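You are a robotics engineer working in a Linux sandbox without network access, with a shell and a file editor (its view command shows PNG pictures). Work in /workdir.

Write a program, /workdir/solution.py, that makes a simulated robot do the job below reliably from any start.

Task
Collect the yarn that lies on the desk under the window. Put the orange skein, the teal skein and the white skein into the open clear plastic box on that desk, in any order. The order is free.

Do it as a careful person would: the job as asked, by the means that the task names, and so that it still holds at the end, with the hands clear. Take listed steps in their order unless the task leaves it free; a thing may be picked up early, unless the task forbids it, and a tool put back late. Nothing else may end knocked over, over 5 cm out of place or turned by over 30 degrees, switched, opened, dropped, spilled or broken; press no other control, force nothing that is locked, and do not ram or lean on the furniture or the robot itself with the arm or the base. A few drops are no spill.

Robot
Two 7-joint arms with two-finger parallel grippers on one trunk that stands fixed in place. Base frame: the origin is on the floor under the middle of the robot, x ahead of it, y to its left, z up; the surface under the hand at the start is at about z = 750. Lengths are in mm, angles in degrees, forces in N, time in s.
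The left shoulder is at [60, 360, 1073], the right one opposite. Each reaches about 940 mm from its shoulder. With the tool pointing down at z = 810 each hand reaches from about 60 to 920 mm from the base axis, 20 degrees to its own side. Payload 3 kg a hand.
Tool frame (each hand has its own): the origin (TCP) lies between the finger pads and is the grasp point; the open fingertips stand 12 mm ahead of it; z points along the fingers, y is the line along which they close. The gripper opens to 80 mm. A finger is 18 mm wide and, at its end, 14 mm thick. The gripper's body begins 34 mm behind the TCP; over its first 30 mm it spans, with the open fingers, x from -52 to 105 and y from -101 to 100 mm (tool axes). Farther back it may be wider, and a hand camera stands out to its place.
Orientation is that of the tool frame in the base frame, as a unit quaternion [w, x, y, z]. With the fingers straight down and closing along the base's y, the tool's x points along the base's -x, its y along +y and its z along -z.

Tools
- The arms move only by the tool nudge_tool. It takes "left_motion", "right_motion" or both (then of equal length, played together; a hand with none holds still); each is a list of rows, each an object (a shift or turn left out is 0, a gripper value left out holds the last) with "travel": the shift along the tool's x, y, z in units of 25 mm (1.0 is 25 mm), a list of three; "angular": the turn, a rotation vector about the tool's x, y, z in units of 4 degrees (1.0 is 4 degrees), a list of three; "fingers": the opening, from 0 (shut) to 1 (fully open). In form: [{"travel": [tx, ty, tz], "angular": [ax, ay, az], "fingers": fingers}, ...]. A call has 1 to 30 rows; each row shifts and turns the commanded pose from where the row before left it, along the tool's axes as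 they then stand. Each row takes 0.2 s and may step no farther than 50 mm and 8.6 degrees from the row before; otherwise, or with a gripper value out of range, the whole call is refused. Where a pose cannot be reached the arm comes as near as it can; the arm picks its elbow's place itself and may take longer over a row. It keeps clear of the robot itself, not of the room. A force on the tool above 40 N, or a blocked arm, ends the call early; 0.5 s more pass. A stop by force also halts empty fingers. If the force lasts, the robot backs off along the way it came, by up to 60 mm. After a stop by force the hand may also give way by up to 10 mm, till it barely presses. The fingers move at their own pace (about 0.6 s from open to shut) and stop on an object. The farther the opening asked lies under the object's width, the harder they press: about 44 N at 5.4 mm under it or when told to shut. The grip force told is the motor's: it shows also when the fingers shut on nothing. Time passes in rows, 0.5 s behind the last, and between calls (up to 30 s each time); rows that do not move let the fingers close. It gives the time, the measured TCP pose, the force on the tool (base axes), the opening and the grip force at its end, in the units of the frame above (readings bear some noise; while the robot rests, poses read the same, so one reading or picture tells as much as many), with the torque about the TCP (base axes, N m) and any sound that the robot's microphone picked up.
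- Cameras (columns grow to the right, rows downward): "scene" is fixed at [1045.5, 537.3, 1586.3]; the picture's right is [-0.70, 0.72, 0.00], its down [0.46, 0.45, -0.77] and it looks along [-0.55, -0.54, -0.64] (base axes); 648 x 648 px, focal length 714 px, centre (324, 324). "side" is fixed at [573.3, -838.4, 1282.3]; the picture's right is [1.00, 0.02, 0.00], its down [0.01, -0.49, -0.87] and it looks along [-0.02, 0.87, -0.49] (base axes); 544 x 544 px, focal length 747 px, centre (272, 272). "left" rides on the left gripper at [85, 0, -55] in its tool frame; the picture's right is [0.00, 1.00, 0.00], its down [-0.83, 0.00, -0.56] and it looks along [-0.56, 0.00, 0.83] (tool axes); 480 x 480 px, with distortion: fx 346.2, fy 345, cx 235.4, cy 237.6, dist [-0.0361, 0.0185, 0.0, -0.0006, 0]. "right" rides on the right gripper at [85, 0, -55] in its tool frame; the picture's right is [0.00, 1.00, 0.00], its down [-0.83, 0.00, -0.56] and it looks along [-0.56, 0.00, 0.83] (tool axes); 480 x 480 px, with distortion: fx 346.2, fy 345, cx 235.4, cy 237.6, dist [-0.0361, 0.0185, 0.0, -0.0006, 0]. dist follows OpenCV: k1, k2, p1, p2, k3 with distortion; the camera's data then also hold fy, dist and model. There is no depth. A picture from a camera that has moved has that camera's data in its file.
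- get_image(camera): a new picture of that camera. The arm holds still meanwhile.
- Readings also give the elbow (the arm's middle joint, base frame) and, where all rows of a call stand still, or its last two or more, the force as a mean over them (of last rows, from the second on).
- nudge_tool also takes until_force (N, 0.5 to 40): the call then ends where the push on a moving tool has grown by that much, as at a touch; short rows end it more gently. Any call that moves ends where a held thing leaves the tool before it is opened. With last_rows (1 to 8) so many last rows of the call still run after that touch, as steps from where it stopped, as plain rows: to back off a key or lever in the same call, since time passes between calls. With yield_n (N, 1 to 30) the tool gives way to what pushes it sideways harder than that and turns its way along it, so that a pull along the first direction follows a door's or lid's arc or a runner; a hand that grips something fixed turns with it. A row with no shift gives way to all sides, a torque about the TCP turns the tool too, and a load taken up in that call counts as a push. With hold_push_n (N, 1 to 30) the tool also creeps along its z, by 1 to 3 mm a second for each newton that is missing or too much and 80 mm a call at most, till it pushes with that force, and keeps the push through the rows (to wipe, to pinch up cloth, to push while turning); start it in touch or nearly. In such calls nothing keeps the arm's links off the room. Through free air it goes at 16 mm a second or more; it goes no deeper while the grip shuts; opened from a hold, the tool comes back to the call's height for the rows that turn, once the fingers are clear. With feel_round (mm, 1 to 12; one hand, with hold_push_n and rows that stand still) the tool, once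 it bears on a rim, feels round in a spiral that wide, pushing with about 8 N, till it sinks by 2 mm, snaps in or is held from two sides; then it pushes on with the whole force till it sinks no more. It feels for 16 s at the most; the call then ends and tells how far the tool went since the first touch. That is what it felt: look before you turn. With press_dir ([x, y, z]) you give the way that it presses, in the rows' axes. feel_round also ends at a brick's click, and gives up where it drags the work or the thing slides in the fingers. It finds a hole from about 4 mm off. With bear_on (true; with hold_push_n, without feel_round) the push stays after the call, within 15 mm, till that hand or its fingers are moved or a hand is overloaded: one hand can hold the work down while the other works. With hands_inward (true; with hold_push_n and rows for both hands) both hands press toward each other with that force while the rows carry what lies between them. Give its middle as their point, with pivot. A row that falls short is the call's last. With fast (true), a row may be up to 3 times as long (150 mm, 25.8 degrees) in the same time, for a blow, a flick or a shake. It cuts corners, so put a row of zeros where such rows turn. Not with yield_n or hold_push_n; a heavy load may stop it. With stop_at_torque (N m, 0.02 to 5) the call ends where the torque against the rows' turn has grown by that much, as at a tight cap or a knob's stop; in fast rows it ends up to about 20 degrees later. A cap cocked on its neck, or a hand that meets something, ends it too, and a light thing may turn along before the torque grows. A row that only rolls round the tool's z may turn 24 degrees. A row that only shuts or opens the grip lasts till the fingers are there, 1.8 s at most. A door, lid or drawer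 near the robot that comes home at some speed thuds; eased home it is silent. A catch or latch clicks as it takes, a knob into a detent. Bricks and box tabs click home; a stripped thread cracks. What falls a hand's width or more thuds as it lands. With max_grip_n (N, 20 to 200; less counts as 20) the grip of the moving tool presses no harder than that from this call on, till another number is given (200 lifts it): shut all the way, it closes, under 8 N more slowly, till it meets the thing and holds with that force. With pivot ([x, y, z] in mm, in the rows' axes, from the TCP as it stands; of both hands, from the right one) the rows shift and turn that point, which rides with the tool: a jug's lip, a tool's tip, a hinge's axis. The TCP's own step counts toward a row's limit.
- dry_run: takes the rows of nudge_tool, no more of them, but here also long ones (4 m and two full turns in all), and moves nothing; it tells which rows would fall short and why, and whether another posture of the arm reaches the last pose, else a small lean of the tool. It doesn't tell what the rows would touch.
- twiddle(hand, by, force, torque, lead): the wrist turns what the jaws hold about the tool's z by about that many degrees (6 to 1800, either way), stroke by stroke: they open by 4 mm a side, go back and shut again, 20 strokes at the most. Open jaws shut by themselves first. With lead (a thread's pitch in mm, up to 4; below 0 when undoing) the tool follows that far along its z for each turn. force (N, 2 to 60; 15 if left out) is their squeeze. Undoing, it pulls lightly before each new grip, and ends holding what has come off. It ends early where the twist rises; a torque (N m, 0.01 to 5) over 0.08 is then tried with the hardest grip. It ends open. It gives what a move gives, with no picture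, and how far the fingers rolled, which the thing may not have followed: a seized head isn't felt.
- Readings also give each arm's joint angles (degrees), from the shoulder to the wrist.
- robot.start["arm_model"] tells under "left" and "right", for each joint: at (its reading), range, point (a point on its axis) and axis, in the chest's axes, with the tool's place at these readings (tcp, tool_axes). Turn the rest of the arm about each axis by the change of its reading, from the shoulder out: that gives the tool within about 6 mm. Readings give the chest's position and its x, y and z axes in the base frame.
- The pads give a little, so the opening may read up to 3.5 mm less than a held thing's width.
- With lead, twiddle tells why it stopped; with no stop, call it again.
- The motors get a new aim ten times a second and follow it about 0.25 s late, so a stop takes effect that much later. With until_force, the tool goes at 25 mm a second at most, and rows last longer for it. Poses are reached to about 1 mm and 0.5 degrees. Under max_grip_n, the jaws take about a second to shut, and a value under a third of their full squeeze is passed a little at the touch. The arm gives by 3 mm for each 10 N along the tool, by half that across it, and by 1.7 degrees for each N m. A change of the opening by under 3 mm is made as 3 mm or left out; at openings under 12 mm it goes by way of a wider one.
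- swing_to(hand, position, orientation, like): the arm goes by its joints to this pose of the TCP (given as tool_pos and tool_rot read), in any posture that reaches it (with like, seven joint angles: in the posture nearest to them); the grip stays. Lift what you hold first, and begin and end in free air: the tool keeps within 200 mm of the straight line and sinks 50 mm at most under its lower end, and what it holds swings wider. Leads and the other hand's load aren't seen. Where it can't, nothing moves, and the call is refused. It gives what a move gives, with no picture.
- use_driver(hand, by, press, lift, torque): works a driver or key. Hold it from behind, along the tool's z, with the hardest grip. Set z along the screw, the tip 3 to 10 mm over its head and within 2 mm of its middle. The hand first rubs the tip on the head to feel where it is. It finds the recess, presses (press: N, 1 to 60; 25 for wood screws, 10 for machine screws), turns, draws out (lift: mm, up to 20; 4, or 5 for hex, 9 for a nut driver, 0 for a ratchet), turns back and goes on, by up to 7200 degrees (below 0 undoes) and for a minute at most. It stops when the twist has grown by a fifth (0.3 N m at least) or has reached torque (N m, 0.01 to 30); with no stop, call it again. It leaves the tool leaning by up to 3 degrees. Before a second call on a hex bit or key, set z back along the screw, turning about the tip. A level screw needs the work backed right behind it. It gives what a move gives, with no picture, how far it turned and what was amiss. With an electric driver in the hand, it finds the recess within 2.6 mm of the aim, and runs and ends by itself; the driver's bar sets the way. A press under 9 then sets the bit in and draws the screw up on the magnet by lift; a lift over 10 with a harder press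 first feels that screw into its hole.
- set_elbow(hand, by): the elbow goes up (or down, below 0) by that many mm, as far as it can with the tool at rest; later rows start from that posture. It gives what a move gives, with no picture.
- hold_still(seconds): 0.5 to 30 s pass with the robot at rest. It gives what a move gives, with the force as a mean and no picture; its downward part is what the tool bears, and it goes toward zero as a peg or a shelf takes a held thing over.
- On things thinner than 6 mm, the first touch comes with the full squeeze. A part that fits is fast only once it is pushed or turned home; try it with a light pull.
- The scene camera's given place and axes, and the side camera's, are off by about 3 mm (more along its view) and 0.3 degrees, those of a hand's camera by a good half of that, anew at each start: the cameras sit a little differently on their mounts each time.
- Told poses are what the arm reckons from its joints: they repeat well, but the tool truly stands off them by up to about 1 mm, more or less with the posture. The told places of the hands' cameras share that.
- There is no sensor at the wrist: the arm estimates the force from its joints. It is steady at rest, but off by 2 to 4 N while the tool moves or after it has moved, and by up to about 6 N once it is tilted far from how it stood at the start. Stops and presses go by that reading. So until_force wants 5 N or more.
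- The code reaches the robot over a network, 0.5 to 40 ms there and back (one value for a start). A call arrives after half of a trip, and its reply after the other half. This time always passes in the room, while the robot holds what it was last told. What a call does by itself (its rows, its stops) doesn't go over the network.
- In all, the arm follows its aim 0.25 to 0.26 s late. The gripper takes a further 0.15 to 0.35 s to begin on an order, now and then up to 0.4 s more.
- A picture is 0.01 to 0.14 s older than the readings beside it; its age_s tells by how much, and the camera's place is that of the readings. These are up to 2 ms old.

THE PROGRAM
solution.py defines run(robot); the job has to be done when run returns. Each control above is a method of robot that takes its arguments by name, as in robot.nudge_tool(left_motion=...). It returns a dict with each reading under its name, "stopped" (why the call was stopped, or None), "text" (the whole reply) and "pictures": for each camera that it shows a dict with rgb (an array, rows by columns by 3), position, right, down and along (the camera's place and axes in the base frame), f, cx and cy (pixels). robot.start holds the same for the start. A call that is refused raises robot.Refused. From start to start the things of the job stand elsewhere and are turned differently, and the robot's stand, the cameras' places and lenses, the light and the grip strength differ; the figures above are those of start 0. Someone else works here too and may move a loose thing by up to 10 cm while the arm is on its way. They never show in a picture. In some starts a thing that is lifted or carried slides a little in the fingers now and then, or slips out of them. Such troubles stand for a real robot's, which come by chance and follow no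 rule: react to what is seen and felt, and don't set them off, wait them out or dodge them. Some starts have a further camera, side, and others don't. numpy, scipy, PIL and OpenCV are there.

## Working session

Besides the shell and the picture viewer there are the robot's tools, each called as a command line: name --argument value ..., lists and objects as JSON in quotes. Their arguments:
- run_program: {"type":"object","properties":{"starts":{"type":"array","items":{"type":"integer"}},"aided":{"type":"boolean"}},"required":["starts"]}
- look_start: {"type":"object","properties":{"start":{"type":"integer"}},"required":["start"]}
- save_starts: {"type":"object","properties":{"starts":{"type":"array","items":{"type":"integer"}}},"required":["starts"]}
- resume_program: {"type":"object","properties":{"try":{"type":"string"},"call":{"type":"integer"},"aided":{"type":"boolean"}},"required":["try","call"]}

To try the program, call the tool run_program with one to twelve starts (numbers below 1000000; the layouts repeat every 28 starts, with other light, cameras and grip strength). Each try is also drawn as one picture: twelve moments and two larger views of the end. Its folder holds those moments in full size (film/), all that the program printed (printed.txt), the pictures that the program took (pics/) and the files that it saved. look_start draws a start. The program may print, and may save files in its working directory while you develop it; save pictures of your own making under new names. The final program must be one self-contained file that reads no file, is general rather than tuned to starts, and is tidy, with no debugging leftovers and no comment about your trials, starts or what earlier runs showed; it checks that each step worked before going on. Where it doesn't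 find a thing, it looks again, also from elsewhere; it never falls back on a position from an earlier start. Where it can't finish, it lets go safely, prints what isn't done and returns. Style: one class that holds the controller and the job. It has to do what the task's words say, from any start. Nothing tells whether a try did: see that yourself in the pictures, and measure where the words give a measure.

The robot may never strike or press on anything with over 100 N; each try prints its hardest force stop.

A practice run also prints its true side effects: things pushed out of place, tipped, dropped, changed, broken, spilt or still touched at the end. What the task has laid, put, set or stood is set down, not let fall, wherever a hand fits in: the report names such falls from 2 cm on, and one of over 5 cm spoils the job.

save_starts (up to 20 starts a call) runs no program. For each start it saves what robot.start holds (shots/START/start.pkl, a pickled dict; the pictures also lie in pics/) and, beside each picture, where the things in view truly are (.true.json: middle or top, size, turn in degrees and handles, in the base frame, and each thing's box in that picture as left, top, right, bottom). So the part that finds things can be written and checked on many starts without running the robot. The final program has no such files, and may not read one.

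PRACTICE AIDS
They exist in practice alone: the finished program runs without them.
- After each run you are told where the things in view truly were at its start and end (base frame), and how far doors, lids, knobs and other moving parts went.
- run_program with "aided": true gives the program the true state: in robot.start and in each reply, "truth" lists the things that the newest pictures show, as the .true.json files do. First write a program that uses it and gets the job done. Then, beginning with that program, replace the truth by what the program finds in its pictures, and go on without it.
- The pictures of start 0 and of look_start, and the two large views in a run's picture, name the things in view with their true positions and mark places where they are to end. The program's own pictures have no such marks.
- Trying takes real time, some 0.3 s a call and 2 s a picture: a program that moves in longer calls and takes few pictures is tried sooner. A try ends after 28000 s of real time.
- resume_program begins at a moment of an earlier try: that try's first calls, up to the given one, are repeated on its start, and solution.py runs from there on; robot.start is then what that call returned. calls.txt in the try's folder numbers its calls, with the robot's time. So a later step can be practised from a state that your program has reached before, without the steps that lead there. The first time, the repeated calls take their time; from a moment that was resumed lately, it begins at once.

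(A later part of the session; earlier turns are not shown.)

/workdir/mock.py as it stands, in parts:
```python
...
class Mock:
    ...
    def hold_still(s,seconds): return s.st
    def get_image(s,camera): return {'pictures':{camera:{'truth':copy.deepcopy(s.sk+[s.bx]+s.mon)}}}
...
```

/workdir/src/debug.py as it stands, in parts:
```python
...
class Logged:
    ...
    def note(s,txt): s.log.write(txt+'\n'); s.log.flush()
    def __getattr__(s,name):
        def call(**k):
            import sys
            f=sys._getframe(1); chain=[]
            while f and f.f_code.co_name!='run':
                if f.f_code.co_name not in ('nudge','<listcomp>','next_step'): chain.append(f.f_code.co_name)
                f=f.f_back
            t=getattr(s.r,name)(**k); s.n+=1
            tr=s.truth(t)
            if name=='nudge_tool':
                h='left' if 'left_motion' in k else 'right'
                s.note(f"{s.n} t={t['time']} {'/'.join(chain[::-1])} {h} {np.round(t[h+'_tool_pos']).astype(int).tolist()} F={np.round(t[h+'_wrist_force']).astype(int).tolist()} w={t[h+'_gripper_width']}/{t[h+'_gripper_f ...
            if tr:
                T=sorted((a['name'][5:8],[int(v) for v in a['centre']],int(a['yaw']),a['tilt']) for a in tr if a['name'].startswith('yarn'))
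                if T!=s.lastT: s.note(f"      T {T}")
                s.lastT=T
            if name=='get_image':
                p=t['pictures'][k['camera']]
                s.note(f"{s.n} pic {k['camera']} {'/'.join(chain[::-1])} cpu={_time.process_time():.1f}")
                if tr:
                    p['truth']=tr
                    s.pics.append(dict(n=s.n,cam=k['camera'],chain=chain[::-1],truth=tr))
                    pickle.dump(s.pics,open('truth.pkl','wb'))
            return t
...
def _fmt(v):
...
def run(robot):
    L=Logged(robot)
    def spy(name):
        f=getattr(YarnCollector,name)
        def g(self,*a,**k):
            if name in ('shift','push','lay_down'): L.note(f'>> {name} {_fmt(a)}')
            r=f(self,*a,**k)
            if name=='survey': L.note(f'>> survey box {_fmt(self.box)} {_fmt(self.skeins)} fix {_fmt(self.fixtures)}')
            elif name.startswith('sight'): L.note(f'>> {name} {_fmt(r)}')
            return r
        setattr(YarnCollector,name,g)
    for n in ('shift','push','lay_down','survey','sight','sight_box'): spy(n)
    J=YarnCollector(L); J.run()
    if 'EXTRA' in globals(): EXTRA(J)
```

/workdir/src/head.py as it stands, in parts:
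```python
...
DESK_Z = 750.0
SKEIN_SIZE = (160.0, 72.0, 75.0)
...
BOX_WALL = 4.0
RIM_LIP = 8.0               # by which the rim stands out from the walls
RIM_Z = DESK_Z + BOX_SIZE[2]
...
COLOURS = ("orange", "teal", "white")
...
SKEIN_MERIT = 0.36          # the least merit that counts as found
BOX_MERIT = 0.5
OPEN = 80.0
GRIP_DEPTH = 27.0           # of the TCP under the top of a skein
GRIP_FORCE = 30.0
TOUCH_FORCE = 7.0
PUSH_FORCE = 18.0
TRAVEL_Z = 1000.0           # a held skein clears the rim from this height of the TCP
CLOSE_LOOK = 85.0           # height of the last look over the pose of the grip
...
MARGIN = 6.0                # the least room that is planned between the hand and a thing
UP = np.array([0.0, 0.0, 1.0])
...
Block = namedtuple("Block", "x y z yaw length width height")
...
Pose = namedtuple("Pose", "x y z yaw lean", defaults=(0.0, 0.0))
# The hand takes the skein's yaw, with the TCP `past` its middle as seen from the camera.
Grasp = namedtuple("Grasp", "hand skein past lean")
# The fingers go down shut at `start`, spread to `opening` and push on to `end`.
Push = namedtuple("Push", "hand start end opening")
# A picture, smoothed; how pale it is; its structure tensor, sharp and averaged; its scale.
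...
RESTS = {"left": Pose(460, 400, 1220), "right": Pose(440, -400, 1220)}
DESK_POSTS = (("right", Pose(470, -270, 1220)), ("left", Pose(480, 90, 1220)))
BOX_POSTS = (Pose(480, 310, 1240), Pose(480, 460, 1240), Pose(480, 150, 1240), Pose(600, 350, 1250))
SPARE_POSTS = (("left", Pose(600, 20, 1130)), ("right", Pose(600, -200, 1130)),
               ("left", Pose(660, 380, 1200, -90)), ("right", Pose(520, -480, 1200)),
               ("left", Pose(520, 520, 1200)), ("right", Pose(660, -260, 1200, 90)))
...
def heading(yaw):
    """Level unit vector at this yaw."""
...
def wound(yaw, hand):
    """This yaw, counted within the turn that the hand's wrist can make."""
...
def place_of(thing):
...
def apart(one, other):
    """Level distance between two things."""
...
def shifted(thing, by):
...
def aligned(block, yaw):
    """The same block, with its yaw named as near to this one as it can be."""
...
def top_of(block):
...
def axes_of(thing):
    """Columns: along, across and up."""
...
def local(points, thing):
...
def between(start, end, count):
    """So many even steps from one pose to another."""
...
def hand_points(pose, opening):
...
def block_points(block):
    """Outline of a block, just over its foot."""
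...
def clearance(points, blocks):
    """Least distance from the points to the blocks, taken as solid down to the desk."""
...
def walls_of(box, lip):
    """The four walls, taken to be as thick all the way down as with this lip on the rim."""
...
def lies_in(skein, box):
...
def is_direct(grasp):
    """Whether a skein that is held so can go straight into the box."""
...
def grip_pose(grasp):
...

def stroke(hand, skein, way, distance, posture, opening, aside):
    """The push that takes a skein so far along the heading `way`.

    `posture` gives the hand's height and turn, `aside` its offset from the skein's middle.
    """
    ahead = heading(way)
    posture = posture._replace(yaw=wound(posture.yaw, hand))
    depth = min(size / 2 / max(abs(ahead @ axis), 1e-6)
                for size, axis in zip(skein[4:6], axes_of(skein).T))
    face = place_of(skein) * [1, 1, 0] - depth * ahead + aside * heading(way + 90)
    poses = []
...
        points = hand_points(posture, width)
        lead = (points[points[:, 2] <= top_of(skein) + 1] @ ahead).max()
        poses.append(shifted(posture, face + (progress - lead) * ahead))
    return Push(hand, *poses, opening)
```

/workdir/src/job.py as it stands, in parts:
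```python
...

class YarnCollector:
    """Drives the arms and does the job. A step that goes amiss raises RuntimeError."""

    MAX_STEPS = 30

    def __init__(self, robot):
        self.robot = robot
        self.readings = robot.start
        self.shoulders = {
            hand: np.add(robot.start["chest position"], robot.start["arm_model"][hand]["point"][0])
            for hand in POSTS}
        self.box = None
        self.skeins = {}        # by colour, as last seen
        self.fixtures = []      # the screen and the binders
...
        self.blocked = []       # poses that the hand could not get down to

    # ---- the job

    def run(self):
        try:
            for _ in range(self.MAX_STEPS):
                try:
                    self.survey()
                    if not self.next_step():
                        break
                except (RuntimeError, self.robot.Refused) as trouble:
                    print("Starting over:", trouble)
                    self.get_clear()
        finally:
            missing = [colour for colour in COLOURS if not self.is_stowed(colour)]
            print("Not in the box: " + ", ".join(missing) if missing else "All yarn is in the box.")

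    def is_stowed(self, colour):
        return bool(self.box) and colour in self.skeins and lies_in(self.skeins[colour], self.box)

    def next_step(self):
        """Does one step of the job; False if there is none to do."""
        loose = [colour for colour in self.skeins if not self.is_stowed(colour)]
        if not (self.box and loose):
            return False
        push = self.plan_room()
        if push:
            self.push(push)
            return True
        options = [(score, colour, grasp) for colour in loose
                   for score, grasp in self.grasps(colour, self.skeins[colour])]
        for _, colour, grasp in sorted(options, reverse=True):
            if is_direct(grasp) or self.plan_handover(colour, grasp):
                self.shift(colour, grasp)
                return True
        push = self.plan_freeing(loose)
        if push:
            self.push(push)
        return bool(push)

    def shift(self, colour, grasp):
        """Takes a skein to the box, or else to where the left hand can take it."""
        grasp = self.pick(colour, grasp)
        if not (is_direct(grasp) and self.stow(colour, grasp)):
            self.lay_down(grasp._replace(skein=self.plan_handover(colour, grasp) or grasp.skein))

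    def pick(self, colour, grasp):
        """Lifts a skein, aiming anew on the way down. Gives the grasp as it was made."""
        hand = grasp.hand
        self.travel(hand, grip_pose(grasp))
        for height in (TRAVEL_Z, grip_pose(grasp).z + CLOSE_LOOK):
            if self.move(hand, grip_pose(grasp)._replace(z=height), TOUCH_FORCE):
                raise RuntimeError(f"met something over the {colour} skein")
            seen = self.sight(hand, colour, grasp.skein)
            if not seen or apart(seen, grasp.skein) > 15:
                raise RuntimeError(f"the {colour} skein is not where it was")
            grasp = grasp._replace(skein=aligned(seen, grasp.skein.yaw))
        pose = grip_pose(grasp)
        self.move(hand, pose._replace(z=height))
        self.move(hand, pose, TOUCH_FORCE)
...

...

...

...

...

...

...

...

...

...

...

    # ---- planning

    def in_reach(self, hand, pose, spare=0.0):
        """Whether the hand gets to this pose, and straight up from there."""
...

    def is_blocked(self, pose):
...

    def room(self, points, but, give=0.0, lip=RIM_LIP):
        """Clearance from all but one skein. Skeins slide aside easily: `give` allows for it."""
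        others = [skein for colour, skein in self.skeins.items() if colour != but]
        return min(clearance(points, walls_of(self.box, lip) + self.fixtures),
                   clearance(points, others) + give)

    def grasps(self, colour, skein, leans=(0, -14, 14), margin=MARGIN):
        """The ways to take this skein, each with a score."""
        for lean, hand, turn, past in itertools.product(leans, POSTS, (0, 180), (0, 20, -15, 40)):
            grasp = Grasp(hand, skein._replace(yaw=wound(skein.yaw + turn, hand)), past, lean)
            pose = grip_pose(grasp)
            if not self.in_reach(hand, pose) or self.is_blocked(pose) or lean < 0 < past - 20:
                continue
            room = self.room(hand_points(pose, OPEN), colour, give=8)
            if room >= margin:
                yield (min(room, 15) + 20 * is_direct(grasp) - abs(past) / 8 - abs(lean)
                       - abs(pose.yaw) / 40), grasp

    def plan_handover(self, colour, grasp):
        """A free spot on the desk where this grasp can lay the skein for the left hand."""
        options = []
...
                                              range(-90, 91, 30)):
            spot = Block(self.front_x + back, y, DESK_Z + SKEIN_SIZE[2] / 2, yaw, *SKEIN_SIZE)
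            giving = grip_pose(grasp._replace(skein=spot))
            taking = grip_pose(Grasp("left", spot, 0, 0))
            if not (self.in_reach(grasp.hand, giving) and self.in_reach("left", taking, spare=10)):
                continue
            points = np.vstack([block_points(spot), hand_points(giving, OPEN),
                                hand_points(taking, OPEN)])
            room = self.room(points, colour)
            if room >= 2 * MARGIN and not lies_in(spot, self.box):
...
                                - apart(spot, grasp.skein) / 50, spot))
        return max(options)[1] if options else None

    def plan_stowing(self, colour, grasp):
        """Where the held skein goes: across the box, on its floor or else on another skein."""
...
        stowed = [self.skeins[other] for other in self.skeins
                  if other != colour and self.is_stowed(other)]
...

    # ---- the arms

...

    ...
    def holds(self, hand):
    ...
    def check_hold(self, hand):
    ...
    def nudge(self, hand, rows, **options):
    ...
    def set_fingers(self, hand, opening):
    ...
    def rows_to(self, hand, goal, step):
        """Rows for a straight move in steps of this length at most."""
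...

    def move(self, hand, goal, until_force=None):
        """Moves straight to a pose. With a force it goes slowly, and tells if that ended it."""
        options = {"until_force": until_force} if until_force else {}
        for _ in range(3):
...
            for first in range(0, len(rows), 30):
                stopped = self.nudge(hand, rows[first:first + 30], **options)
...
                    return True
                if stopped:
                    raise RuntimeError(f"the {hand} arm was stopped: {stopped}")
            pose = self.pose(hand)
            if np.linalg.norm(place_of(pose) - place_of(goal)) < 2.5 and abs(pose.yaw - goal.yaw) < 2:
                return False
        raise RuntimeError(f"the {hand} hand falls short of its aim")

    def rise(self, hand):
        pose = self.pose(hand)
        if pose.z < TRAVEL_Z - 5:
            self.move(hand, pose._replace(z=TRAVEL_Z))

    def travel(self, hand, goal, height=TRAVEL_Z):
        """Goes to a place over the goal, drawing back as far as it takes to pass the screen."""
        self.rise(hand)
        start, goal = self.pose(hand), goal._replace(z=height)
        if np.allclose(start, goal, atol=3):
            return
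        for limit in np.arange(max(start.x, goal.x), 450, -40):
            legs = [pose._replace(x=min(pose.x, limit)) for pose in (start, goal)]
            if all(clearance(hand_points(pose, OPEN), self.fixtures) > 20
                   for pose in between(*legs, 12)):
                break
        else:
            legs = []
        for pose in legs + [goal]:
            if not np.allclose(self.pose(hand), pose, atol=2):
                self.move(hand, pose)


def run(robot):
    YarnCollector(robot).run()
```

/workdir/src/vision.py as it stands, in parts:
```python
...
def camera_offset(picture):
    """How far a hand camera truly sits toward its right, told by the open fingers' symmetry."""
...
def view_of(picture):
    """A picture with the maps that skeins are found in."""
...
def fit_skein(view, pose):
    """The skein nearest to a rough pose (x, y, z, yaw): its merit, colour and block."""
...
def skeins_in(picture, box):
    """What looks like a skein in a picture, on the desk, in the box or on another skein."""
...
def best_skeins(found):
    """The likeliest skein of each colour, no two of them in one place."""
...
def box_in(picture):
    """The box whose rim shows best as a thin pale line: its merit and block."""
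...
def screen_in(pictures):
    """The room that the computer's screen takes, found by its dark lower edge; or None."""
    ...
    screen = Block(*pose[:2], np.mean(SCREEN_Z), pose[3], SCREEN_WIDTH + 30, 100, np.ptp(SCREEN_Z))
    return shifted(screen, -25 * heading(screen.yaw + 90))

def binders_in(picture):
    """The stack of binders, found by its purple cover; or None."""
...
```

```bash
cd /workdir && sed -i 's/shifted(screen, -25 \*/shifted(screen, -35 */' src/vision.py && python - <<'E'
j=open('src/job.py').read()
a=j.index('class YarnCollector'); b=j.index('    # ---- planning')
j=j[:a]+'''class YarnCollector:
    """Drives the arms and does the job. A step that goes amiss raises RuntimeError."""

    MAX_STEPS = 36

    def __init__(self, robot):
        self.robot = robot
        self.readings = start = robot.start
        self.shoulders = {hand: np.add(start["chest position"], start["arm_model"][hand]["point"][0])
                          for hand in RESTS}
        self.camera_offsets = {hand: camera_offset(start["pictures"][hand]) for hand in RESTS}
        self.box = None
        self.skeins = {}        # by colour, as last seen
        self.fixtures = {}      # the screen and the binders
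        self.front_x = None     # from here on the desk is known to bear a skein
        self.last_grasp = None
        self.blocked = []       # poses that the hand could not get down to
        self.tucked = []        # colours of the skeins that were pushed along in the box
        self.setbacks = 0

    # ---- the job

    def run(self):
        for _ in range(self.MAX_STEPS):
            try:
                self.free_hands()
                self.survey()
                if not self.next_step():
                    break
            except (RuntimeError, self.robot.Refused) as trouble:
                self.setbacks += 1
                print("Looking again:", trouble)
        try:
            self.free_hands()
            for hand in RESTS:
                self.rest(hand)
        except (RuntimeError, self.robot.Refused) as trouble:
            print("The hands are not clear:", trouble)
        missing = [colour for colour in COLOURS if not self.is_stowed(colour)]
        print("Not seen in the box: " + ", ".join(missing) if missing else "All yarn is in the box.")

    def is_stowed(self, colour):
        return colour in self.skeins and lies_in(self.skeins[colour], self.box)

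    def next_step(self):
        """Does one step of the job; False if there is none to do."""
        loose = [colour for colour in self.skeins if not self.is_stowed(colour)]
        if not loose:
            return False
        tuck = self.plan_tuck()
        if tuck:
            self.tucked.append(tuck.colour)
            self.push(tuck)
            return True
        options = [option for colour in loose for option in self.grasps(colour, self.skeins[colour])]
        for _, grasp in sorted(options, reverse=True):
            if is_direct(grasp) or self.plan_handover(grasp):
                self.shift(grasp)
                return True
        push = self.plan_freeing(loose)
        if push:
            self.push(push)
        return bool(push)

    def shift(self, grasp):
        """Takes a skein to the box, or else to where the left hand can take it."""
        grasp = self.pick(grasp)
        if is_direct(grasp):
            for _ in range(3):
                if self.set_down(self.plan_stowing(grasp)):
                    return
                self.locate_box()
        spot = self.plan_handover(grasp)
        if not (spot and self.set_down(spot)):
            raise RuntimeError(f"found no free place for the {grasp.colour} skein")

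    def pick(self, grasp):
        """Lifts a skein, aiming anew on the way down. Gives the grasp as it was made."""
        hand, colour = grasp.hand, grasp.colour
        self.approach(hand, grip_pose(grasp))
        grasp = self.aim(grasp)
        self.move(hand, grip_pose(grasp)._replace(z=TRAVEL_Z))
        if self.lower(hand, shifted(grip_pose(grasp), CLOSE_LOOK * UP)) > 10:
            self.blocked.append(grip_pose(grasp))
            raise RuntimeError(f"met something over the {colour} skein")
        grasp = self.last_grasp = self.aim(grasp)
        pose = grip_pose(grasp)
        self.move(hand, pose._replace(z=self.pose(hand).z))
        if self.lower(hand, pose) > 12:
            self.blocked.append(pose)
            raise RuntimeError(f"the fingers did not get down beside the {colour} skein")
        self.nudge(hand, [{"fingers": 0}] + [{}] * 4, max_grip_n=GRIP_FORCE)
        self.check_hold(hand)
        self.rise(hand)
        self.check_hold(hand)
        return grasp

    def set_down(self, grasp):
        """Lowers the held skein till it is borne, and lets go if that is about where planned."""
        hand, goal = grasp.hand, grip_pose(grasp)
        self.travel(hand, goal)
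        self.check_hold(hand)
        borne = self.lower(hand, shifted(goal, -10 * UP)) < 55
        self.check_hold(hand)
        if borne:
            self.set_fingers(hand, OPEN)
        self.rise(hand)
        return borne

    def push(self, push):
        hand, start = push.hand, push.start
        self.approach(hand, shifted(start, 0.7 * start.lean * heading(start.yaw)))
        self.set_fingers(hand, 0)
        if self.lower(hand, start) > 5:
            self.blocked.append(start)
            raise RuntimeError(f"the fingers did not get down behind the {push.colour} skein")
        self.set_fingers(hand, push.opening)
        if self.move(hand, push.end, PUSH_FORCE):
            self.blocked.append(start)
        back = place_of(start) - place_of(push.end)
        self.move(hand, shifted(self.pose(hand), 5 * back / np.linalg.norm(back)))
        self.rise(hand)

    def free_hands(self):
        """Lifts and opens both hands; a skein that is still held goes back where it lay."""
        self.readings = self.robot.hold_still(seconds=1.0)
        for hand in RESTS:
            if self.holds(hand) and self.last_grasp:
                pose = grip_pose(self.last_grasp)
                self.travel(hand, pose)
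                self.lower(hand, shifted(pose, -10 * UP))
                self.set_fingers(hand, OPEN)
            self.rise(hand)
            self.set_fingers(hand, OPEN)

    # ---- looking

    def survey(self):
        """Finds the box and the skeins anew, from further places while a skein is missing."""
        pictures = [self.look_from(hand, post) for hand, post in DESK_POSTS]
        for name, fixture in (("screen", screen_in(pictures)), ("binders", binders_in(pictures[0]))):
            if fixture:
                self.fixtures[name] = fixture
        pictures.append(self.locate_box())
        found = [skein for picture in pictures for skein in skeins_in(picture, self.box)]
        for hand, post in SPARE_POSTS:
            if len(best_skeins(found)) == len(COLOURS):
                break
            self.rest("right" if hand == "left" else "left")
            found += skeins_in(self.look_from(hand, post), self.box)
        self.skeins = best_skeins(found)
        if self.front_x is None:
            self.front_x = min([self.box.x - 55] + [skein.x for skein in self.skeins.values()])

    def locate_box(self):
        """Finds the box, and gives a picture of it from above."""
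        posts = ([post_over(self.box)] if self.box else []) + list(BOX_POSTS)
        for _ in range(len(posts) + 2):
            if not posts:
                break
            post = posts.pop(0)
            picture = self.look_from("left", post)
            merit, box = box_in(picture)
            if merit >= BOX_MERIT:
                self.box = box
                if apart(post, post_over(box)) < 35:
                    return picture
                posts.insert(0, post_over(box))
        raise RuntimeError("the box is not to be seen")

    def aim(self, grasp):
        """The grasp, moved to where the hand now sees its skein."""
        merit, colour, skein = fit_skein(view_of(self.look(grasp.hand)), grasp.skein[:4])
        if merit < SKEIN_MERIT or colour != grasp.colour or apart(skein, grasp.skein) > 15:
            raise RuntimeError(f"the {grasp.colour} skein is not where it was")
        return grasp._replace(skein=skein)

    def look_from(self, hand, post):
        """After a setback the place differs a little, so that a poor view is not repeated."""
        if self.setbacks:
            post = shifted(post, 20 * heading(137 * self.setbacks))
        self.travel(hand, post, post.z)
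        return self.look(hand)

    def look(self, hand):
        self.robot.hold_still(seconds=0.5)
        picture = self.robot.get_image(camera=hand)["pictures"][hand]
        return dict(picture,
                    position=picture["position"] + self.camera_offsets[hand] * picture["right"])

'''+j[b:]
a=j.index('    def room(self'); b=j.index('    # ---- the arms')
j=j[:a]+'''    def room(self, points, but, give=0.0, lip=RIM_LIP):
        """Clearance from all but one skein. Skeins slide aside easily: `give` allows for it."""
        others = [skein for colour, skein in self.skeins.items() if colour != but]
        return min(clearance(points, walls_of(self.box, lip) + list(self.fixtures.values())),
                   clearance(points, others) + give)

    def grasps(self, colour, skein, leans=(0, -14, 14), margin=MARGIN):
        """The ways to take this skein, each with a score."""
        for lean, hand, turn, past in itertools.product(leans, RESTS, (0, 180), (0, 20, -15, 40)):
            grasp = Grasp(hand, colour, skein._replace(yaw=wound(skein.yaw + turn, hand)), past, lean)
            pose = grip_pose(grasp)
            camera_meets_skein = lean < 0 and past > 20
            if camera_meets_skein or self.is_blocked(pose) or not self.in_reach(hand, pose):
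                continue
            room = self.room(hand_points(pose, OPEN), colour, give=10)
            if room >= margin:
                yield (min(room, 18) + 20 * is_direct(grasp) - abs(past) / 8 - abs(lean)
                       - abs(pose.yaw) / 40), grasp

    def plan_handover(self, grasp):
        """This grasp at a free spot on the desk where the left hand can take the skein."""
        options = []
        for back, y, yaw in itertools.product(range(25, 130, 20), range(-200, 201, 25),
                                              range(-90, 91, 30)):
            spot = Block(self.front_x + back, y, DESK_Z + SKEIN_SIZE[2] / 2, yaw, *SKEIN_SIZE)
            giving = grip_pose(grasp._replace(skein=spot))
            taking = grip_pose(grasp._replace(skein=spot, past=0, lean=0))
            if not (self.in_reach(grasp.hand, giving) and self.in_reach("left", taking, spare=10)):
                continue
            points = np.vstack([block_points(spot), hand_points(giving, OPEN),
                                hand_points(taking, OPEN)])
            room = self.room(points, grasp.colour)
            if room >= 2 * MARGIN and not lies_in(spot, self.box):
                options.append((min(room, 40) - abs(yaw) / 20 - abs(back - 50) / 20
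                                - apart(spot, grasp.skein) / 50, spot))
        return grasp._replace(skein=max(options)[1]) if options else None

    def plan_stowing(self, grasp):
        """This grasp in the box: across it, on its floor or else on another skein."""
        box = aligned(self.box, -40)
        stowed = [self.skeins[colour] for colour in self.skeins
                  if colour != grasp.colour and self.is_stowed(colour)]
        middle = Block(box.x, box.y, DESK_Z + BOX_WALL + SKEIN_SIZE[2] / 2, box.yaw, *SKEIN_SIZE)
        middle = shifted(middle, np.clip(14 - grasp.past, 0, 26) * heading(box.yaw))
        spots = [shifted(middle, side * heading(box.yaw + 90)) for side in range(35, -36, -5)]
        spot = max(spots, key=lambda spot: clearance(block_points(spot), stowed))
        if clearance(block_points(spot), stowed) < MARGIN:
            spot = min(spots, key=lambda spot: min(apart(spot, other) for other in stowed))
            spot = shifted(spot, spot.height * UP)
        return grasp._replace(skein=spot)

    def plan_tuck(self):
        """A push that takes a stowed skein from the middle of the box to one of its ends."""
        box = aligned(self.box, -40)
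        options = []
        for colour, skein in self.skeins.items():
            if not self.is_stowed(colour) or self.tucked.count(colour) >= 2:
                continue
            outline = local(block_points(skein), box)[:, 1]
            for side, turn, aside in itertools.product((1, -1), (0, 180), (0, 7, -7, 15, -15)):
                distance = box.width / 2 - BOX_WALL - 5 - (side * outline).max()
                step = distance * heading(box.yaw + 90 * side)
                posture = Pose(0, 0, top_of(skein) - GRIP_DEPTH, box.yaw + turn)
                if 25 < distance < 115:
                    push = stroke("left", colour, skein, step, posture, aside, opening=22)
                    if self.can_push(push, step, MARGIN):
                        options.append((-distance - abs(aside) - turn / 12, push))
        return max(options)[1] if options else None

    def plan_freeing(self, loose):
        """The shortest push after which one of these skeins can be taken."""
        for distance, colour, turn in itertools.product(range(30, 131, 20), loose, (0, 90, 180, 270)):
            skein = self.skeins[colour]
            way, top = skein.yaw + turn, top_of(skein)
            step = distance * heading(way)
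            moved = shifted(skein, step)
            if moved.x < min(skein.x, self.front_x) - 5:
                continue
            if not any(self.grasps(colour, moved, leans=(0,), margin=2 * MARGIN)):
                continue
            upright, hooked = Pose(0, 0, top - 22, way), Pose(0, 0, top + 6, way, 35)
            postures = ((upright, MARGIN), (upright._replace(yaw=way + 180), MARGIN), (hooked, 1))
            for (posture, margin), hand, aside in itertools.product(postures, RESTS, (0, 15, -15)):
                push = stroke(hand, colour, skein, step, posture, aside)
                if self.can_push(push, step, margin):
                    return push
        return None

    def can_push(self, push, step, margin):
        poses = [push.start] + between(push.start, push.end, 4)
        if self.is_blocked(push.start) or not all(self.in_reach(push.hand, pose) for pose in poses):
            return False
        outline = block_points(self.skeins[push.colour])
        if any(self.room(outline + part * step, push.colour, lip=0) < 0 for part in (0.33, 0.67, 1)):
            return False
        lip = 0 if push.start.lean else RIM_LIP     # leaning fingers slant in under the rim
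        return all(self.room(hand_points(pose, push.opening if index else 0), push.colour, 4, lip)
                   >= margin for index, pose in enumerate(poses))

'''+j[b:]
a=j.index('    def move(self'); b=j.index('def run(robot)')
j=j[:a]+'''    def move(self, hand, goal, until_force=None):
        """Moves straight to a pose. With a force it goes slowly, and tells if that ended it."""
        options = {"until_force": until_force} if until_force else {}
        held = self.holds(hand)
        for _ in range(4):
            rows = self.rows_to(hand, goal, 3.5 if until_force else 28)
            stopped = None
            while rows and not stopped:
                stopped, rows = self.nudge(hand, rows[:30], **options), rows[30:]
            if stopped and "left the tool" in stopped:
                self.readings = self.robot.hold_still(seconds=1.5)
                if held and not self.holds(hand):
                    raise RuntimeError(f"the skein slipped from the {hand} hand")
            elif stopped and until_force:
                return True
            elif stopped:
                raise RuntimeError(f"the {hand} arm was stopped: {stopped}")
            if np.allclose(self.pose(hand), goal, atol=2, rtol=0):
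                return False
        raise RuntimeError(f"the {hand} hand falls short of its aim")

    def lower(self, hand, goal):
        """Goes down till a touch that a second try confirms. Gives the height left to go."""
        for _ in range(4):
            height = self.pose(hand).z
            if not self.move(hand, goal, TOUCH_FORCE):
                break
            if self.pose(hand).z > height - 4 or self.pose(hand).z < goal.z + 15:
                break
        return self.pose(hand).z - goal.z

    def rise(self, hand):
        pose = self.pose(hand)
        if pose.z < TRAVEL_Z - 5:
            self.move(hand, pose._replace(z=TRAVEL_Z))

    def travel(self, hand, goal, height=TRAVEL_Z):
        """Goes to a place over the goal, drawing back as far as it takes to pass the screen."""
        self.rise(hand)
        start, goal = self.pose(hand), goal._replace(z=height)
        legs = []
        for limit in np.arange(max(start.x, goal.x), 450, -40):
            legs = [pose._replace(x=min(pose.x, limit)) for pose in (start, goal)]
            if all(clearance(hand_points(pose, OPEN), self.fixtures.values()) > 20
                   for pose in between(*legs, 12)):
                break
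        for pose in legs + [goal]:
            if not np.allclose(self.pose(hand), pose, atol=2, rtol=0):
                self.move(hand, pose)

    def rest(self, hand):
        self.travel(hand, RESTS[hand], RESTS[hand].z)

    def approach(self, hand, goal):
        """Goes to a place over the goal, once the other hand is out of the way."""
        self.rest("right" if hand == "left" else "left")
        self.travel(hand, goal)


'''+j[b:]
open('src/job.py','w').write(j)
h=open('src/head.py').read()
h=h.replace('"hand skein past lean"','"hand colour skein past lean"').replace('"hand start end opening"','"hand colour start end opening"')
a=h.index('def stroke(')
h=h[:a]+'''def post_over(box):
    """From here the left camera sees into the box with little glare."""
    return Pose(box.x - 70, box.y, RIM_Z + 250)


def stroke(hand, colour, skein, step, posture, aside, opening=0.0):
    """The push that shifts a skein by this step.

    `posture` gives the hand's height and turn, `aside` its offset from the skein's middle.
    """
    distance = np.linalg.norm(step)
    ahead = step / distance
    posture = posture._replace(yaw=wound(posture.yaw, hand))
    depth = min(size / 2 / max(abs(ahead @ axis), 1e-6)
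                for size, axis in zip(skein[4:6], axes_of(skein).T))
    face = place_of(skein) * [1, 1, 0] - depth * ahead + aside * np.cross(UP, ahead)
    poses = []
    for width, progress in ((0.0, -3.0 if posture.lean else -7.0), (opening, distance)):
        points = hand_points(posture, width)
        lead = (points[points[:, 2] <= top_of(skein) + 1] @ ahead).max()
        poses.append(shifted(posture, face + (progress - lead) * ahead))
    return Push(hand, colour, *poses, opening)


'''
open('src/head.py','w').write(h)
d=open('src/debug.py').read()
d=d.replace("if name in ('shift','push','lay_down')","if name in ('shift','push','set_down')").replace("name.startswith('sight')","name=='aim'").replace("('shift','push','lay_down','survey','sight','sight_box')","('shift','push','set_down','survey','aim')")
d=d.replace("not in ('nudge','<listcomp>','next_step')","not in ('nudge','<listcomp>','next_step','g')")
d=d.replace("    J=YarnCollector(L); J.run()","""    G=globals()
    def spyf(name):
        f=G[name]
        def g(*a):
            r=f(*a)
            if name=='best_skeins': L.note('   cand '+' '.join(f'{m:.2f}{c[0]}({s.x:.0f},{s.y:.0f},{s.z:.0f})' for m,c,s in sorted(a[0],reverse=True)[:9]))
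            else: L.note(f'   box {r[0]:.2f} {_fmt(r[1])}')
            return r
        G[name]=g
    spyf('best_skeins'); spyf('box_in')
    J=YarnCollector(L); J.run()""")
open('src/debug.py','w').write(d)
E
grep -h "left the tool" runs/009_start14/printed.txt | head -2 | grep -o "] stopped.*\|] [a-z].*" | tail -2; grep -o "stopped in row.*" runs/011_start0/log.txt | sort | uniq -c | sort -rn | head -3
cat > mk.sh <<'E'
#!/bin/sh
cd /workdir
if [ "$1" = final ]; then cat src/head.py src/vision.py src/job.py > solution.py; else cat src/head.py src/vision.py src/job.py src/debug.py > solution.py; fi
python -c "import solution" && wc -l solution.py
E
chmod +x mk.sh; ./mk.sh
```

```text
] w 15.7 0.0 [('skein', [634, -316, 787], 165, 0), ('box', [646, 233, 830], -170, 0), ('skein', [670, -44, 787], -169, 0), ('skein', [635, -177, 787], 4, 0)] stopped in row 6 (left hand): the held thing left the tool; the comman
] w 5.6 0.1 [('skein', [634, -316, 787], 165, 0), ('box', [646, 233, 830], -170, 0), ('skein', [669, -46, 787], -169, 0), ('skein', [635, -177, 787], 4, 0)] stopped in row 10 (left hand): the held thing left the tool; the comma
      3 stopped in row 29 (left hand): the force on the tool changed by as much as was asked; the commanded pose now l
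      2 stopped in row 30 (right hand): the force on the tool changed by as much as was asked; the commanded pose now 
964 solution.py
```

run_program --starts '[12,9,14,6]' --aided true

```text
start 12: the program ran to its end; ended at 449 s after 207 calls; force stops 0; side effects: none; picture: runs/015_start12/film.png
truly, at the start (base frame, mm): yarn skein middle [648.0, -223.0, 787.0], turned -177.0 degrees; yarn box middle [670.0, 340.0, 830.0], turned 0.0 degrees; yarn skein middle [594.0, 128.0, 787.0], turned 5.0 degrees; yarn skein middle [721.0, -30.0, 787.0], turned -64.0 degrees; webcam shutter middle [913.0, 127.0, 1173.0], slid to 0.0 (shut 0.0, open 22.0)
truly, at the end (base frame, mm): yarn skein middle [686.0, 235.0, 791.0], turned 180.0 degrees; yarn box middle [670.0, 340.0, 830.0], turned 0.0 degrees; yarn skein middle [686.0, 341.0, 791.0], turned 0.0 degrees; yarn skein middle [688.0, 445.0, 791.0], turned 0.0 degrees
truly, parts that move: webcam shutter slides from 0 (shut) to 22 (open) mm: 0 at the start, 0 to 0 on the way, 0 at the end; sale computer power button slides from 0 (shut) to 2 (open) mm: -0 at the start, -0 to -0 on the way, -0 at the end; calculator plus key slides from 0 (shut) to 2 (open) mm: -0 at the start, -0 to -0 on the way, -0 at the end; calculator minus key slides from 0 (shut) to 2 (open) mm: -0 at the start, -0 to -0 on the way, -0 at the end; calculator times key slides from 0 (shut) to 2 (open) mm: -0 at the start, -0 to -0 on the way, -0 at the end; calculator slash key slides from 0 (shut) to 2 (open) mm: -0 at the start, -0 to -0 on the way, -0 at the end; calculator equals key slides from 0 (shut) to 2 (open) mm: -0 at the start, -0 to -0 on the way, -0 at the end; calculator three key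 slides from 0 (shut) to 2 (open) mm: -0 at the start, -0 to -0 on the way, -0 at the end
All yarn is in the box.

start 9: the program ran to its end; ended at 401 s after 190 calls; force stops 0; side effects: none; picture: runs/015_start9/film.png
truly, at the start (base frame, mm): yarn skein middle [805.0, -268.0, 787.0], turned 1.0 degrees; yarn box middle [670.0, 290.0, 830.0], turned 0.0 degrees; yarn skein middle [677.0, 44.0, 787.0], turned -32.0 degrees; yarn skein middle [637.0, -89.0, 787.0], turned 6.0 degrees; webcam shutter middle [913.0, 77.0, 1173.0], slid to 0.0 (shut 0.0, open 22.0)
truly, at the end (base frame, mm): yarn skein middle [685.0, 292.0, 791.0], turned 0.0 degrees; yarn box middle [670.0, 290.0, 830.0], turned 0.0 degrees; yarn skein middle [686.0, 185.0, 791.0], turned 0.0 degrees; yarn skein middle [687.0, 394.0, 791.0], turned 0.0 degrees
truly, parts that move: webcam shutter slides from 0 (shut) to 22 (open) mm: 0 at the start, 0 to 0 on the way, 0 at the end; sale computer power button slides from 0 (shut) to 2 (open) mm: -0 at the start, -0 to -0 on the way, -0 at the end; calculator plus key slides from 0 (shut) to 2 (open) mm: -0 at the start, -0 to -0 on the way, -0 at the end; calculator minus key slides from 0 (shut) to 2 (open) mm: -0 at the start, -0 to -0 on the way, -0 at the end; calculator times key slides from 0 (shut) to 2 (open) mm: -0 at the start, -0 to -0 on the way, -0 at the end; calculator equals key slides from 0 (shut) to 2 (open) mm: -0 at the start, -0 to -0 on the way, -0 at the end; calculator zero key slides from 0 (shut) to 2 (open) mm: -0 at the start, -0 to -0 on the way, -0 at the end; calculator clear key slides from 0 (shut) to 2 (open) mm: -0 at the start, -0 to -0 on the way, -0 at the end
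Looking again: the orange skein is not where it was
All yarn is in the box.

start 14: the program ran to its end; ended at 466 s after 220 calls; force stops 0; side effects: none; picture: runs/015_start14/film.png
truly, at the start (base frame, mm): yarn skein middle [634.0, -316.0, 787.0], turned 165.0 degrees; yarn box middle [646.0, 233.0, 830.0], turned -170.0 degrees; yarn skein middle [670.0, -41.0, 787.0], turned -169.0 degrees; yarn skein middle [635.0, -177.0, 787.0], turned 4.0 degrees; webcam shutter middle [913.0, 28.0, 1173.0], slid to 0.0 (shut 0.0, open 22.0)
truly, at the end (base frame, mm): yarn skein middle [663.0, 237.0, 791.0], turned 10.0 degrees; yarn box middle [646.0, 233.0, 830.0], turned -170.0 degrees; yarn skein middle [678.0, 132.0, 791.0], turned -170.0 degrees; yarn skein middle [657.0, 342.0, 791.0], turned 9.0 degrees
truly, parts that move: webcam shutter slides from 0 (shut) to 22 (open) mm: 0 at the start, 0 to 0 on the way, 0 at the end; sale computer power button slides from 0 (shut) to 2 (open) mm: -0 at the start, -0 to -0 on the way, -0 at the end; calculator plus key slides from 0 (shut) to 2 (open) mm: -0 at the start, -0 to -0 on the way, -0 at the end; calculator minus key slides from 0 (shut) to 2 (open) mm: -0 at the start, -0 to -0 on the way, -0 at the end; calculator times key slides from 0 (shut) to 2 (open) mm: -0 at the start, -0 to -0 on the way, -0 at the end; calculator slash key slides from 0 (shut) to 2 (open) mm: -0 at the start, -0 to -0 on the way, -0 at the end; calculator equals key slides from 0 (shut) to 2 (open) mm: -0 at the start, -0 to -0 on the way, -0 at the end; calculator three key slides from 0 (shut) to 2 (open) mm: -0 at the start, -0 to -0 on the way, -0 at the end
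Looking again: the orange skein is not where it was
All yarn is in the box.

start 6: the program ran to its end; ended at 1076 s after 833 calls; force stops 0; side effects: yarn box tipped; yarn box was pushed out of place; picture: runs/015_start6/film.png
truly, at the start (base frame, mm): yarn skein middle [700.0, -250.0, 787.0], turned 0.0 degrees; yarn box middle [642.0, 299.0, 830.0], turned -91.0 degrees; yarn skein middle [632.0, 36.0, 787.0], turned -30.0 degrees; yarn skein middle [638.0, -142.0, 787.0], turned -180.0 degrees; webcam shutter middle [913.0, 77.0, 1173.0], slid to 0.0 (shut 0.0, open 22.0)
truly, at the end (base frame, mm): yarn skein middle [700.0, -250.0, 787.0], turned 0.0 degrees; yarn box middle [560.0, 600.0, 434.0], turned -120.0 degrees; yarn skein middle [651.0, 623.0, 368.0], turned 92.0 degrees; yarn skein middle [587.0, 237.0, 787.0], turned -99.0 degrees
truly, parts that move: webcam shutter slides from 0 (shut) to 22 (open) mm: 0 at the start, 0 to 0 on the way, 0 at the end; sale computer power button slides from 0 (shut) to 2 (open) mm: -0 at the start, -0 to -0 on the way, -0 at the end; calculator plus key slides from 0 (shut) to 2 (open) mm: -0 at the start, -0 to -0 on the way, -0 at the end; calculator minus key slides from 0 (shut) to 2 (open) mm: -0 at the start, -0 to -0 on the way, -0 at the end; calculator times key slides from 0 (shut) to 2 (open) mm: -0 at the start, -0 to -0 on the way, -0 at the end; calculator equals key slides from 0 (shut) to 2 (open) mm: -0 at the start, -0 to -0 on the way, -0 at the end; calculator three key slides from 0 (shut) to 2 (open) mm: -0 at the start, -0 to -0 on the way, -0 at the end; calculator slash key slides from 0 (shut) to 2 (open) mm: -0 at the start, -0 to -0 on the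 way, -0 at the end
Looking again: the teal skein is not where it was
Looking again: the box is not to be seen
Looking again: the box is not to be seen
Looking again: the box is not to be seen
Looking again: the box is not to be seen
Looking again: the box is not to be seen
Looking again: the box is not to be seen
Looking again: the box is not to be seen
Looking again: the box is not to be seen
Looking again: the box is not to be seen
Looking again: the box is not to be seen
Looking again: the box is not to be seen
Looking again: the box is not to be seen
Looking again: the box is not to be seen
Looking again: the box is not to be seen
Looking again: the box is not to be seen
Looking again: the box is not to be seen
Looking again: the box is not to be seen
Looking again: the box is not to be seen
Looking again: the box is not to be seen
Looking again: the box is not to be seen
Looking again: the box is not to be seen
Looking again: the box is not to be seen
Looking again: the box is not to be seen
Looking again: the box is not to be seen
Looking again: the box is not to be seen
Looking again: the box is not to be seen
Looking again: the box is not to be seen
Looking again: the box is not to be seen
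Looking again: the box is not to be seen
Looking again: the box is not to be seen
Looking again: the box is not to be seen
Looking again: the box is not to be seen
Looking again: the box is not to be seen
Not seen in the box: teal, white
```

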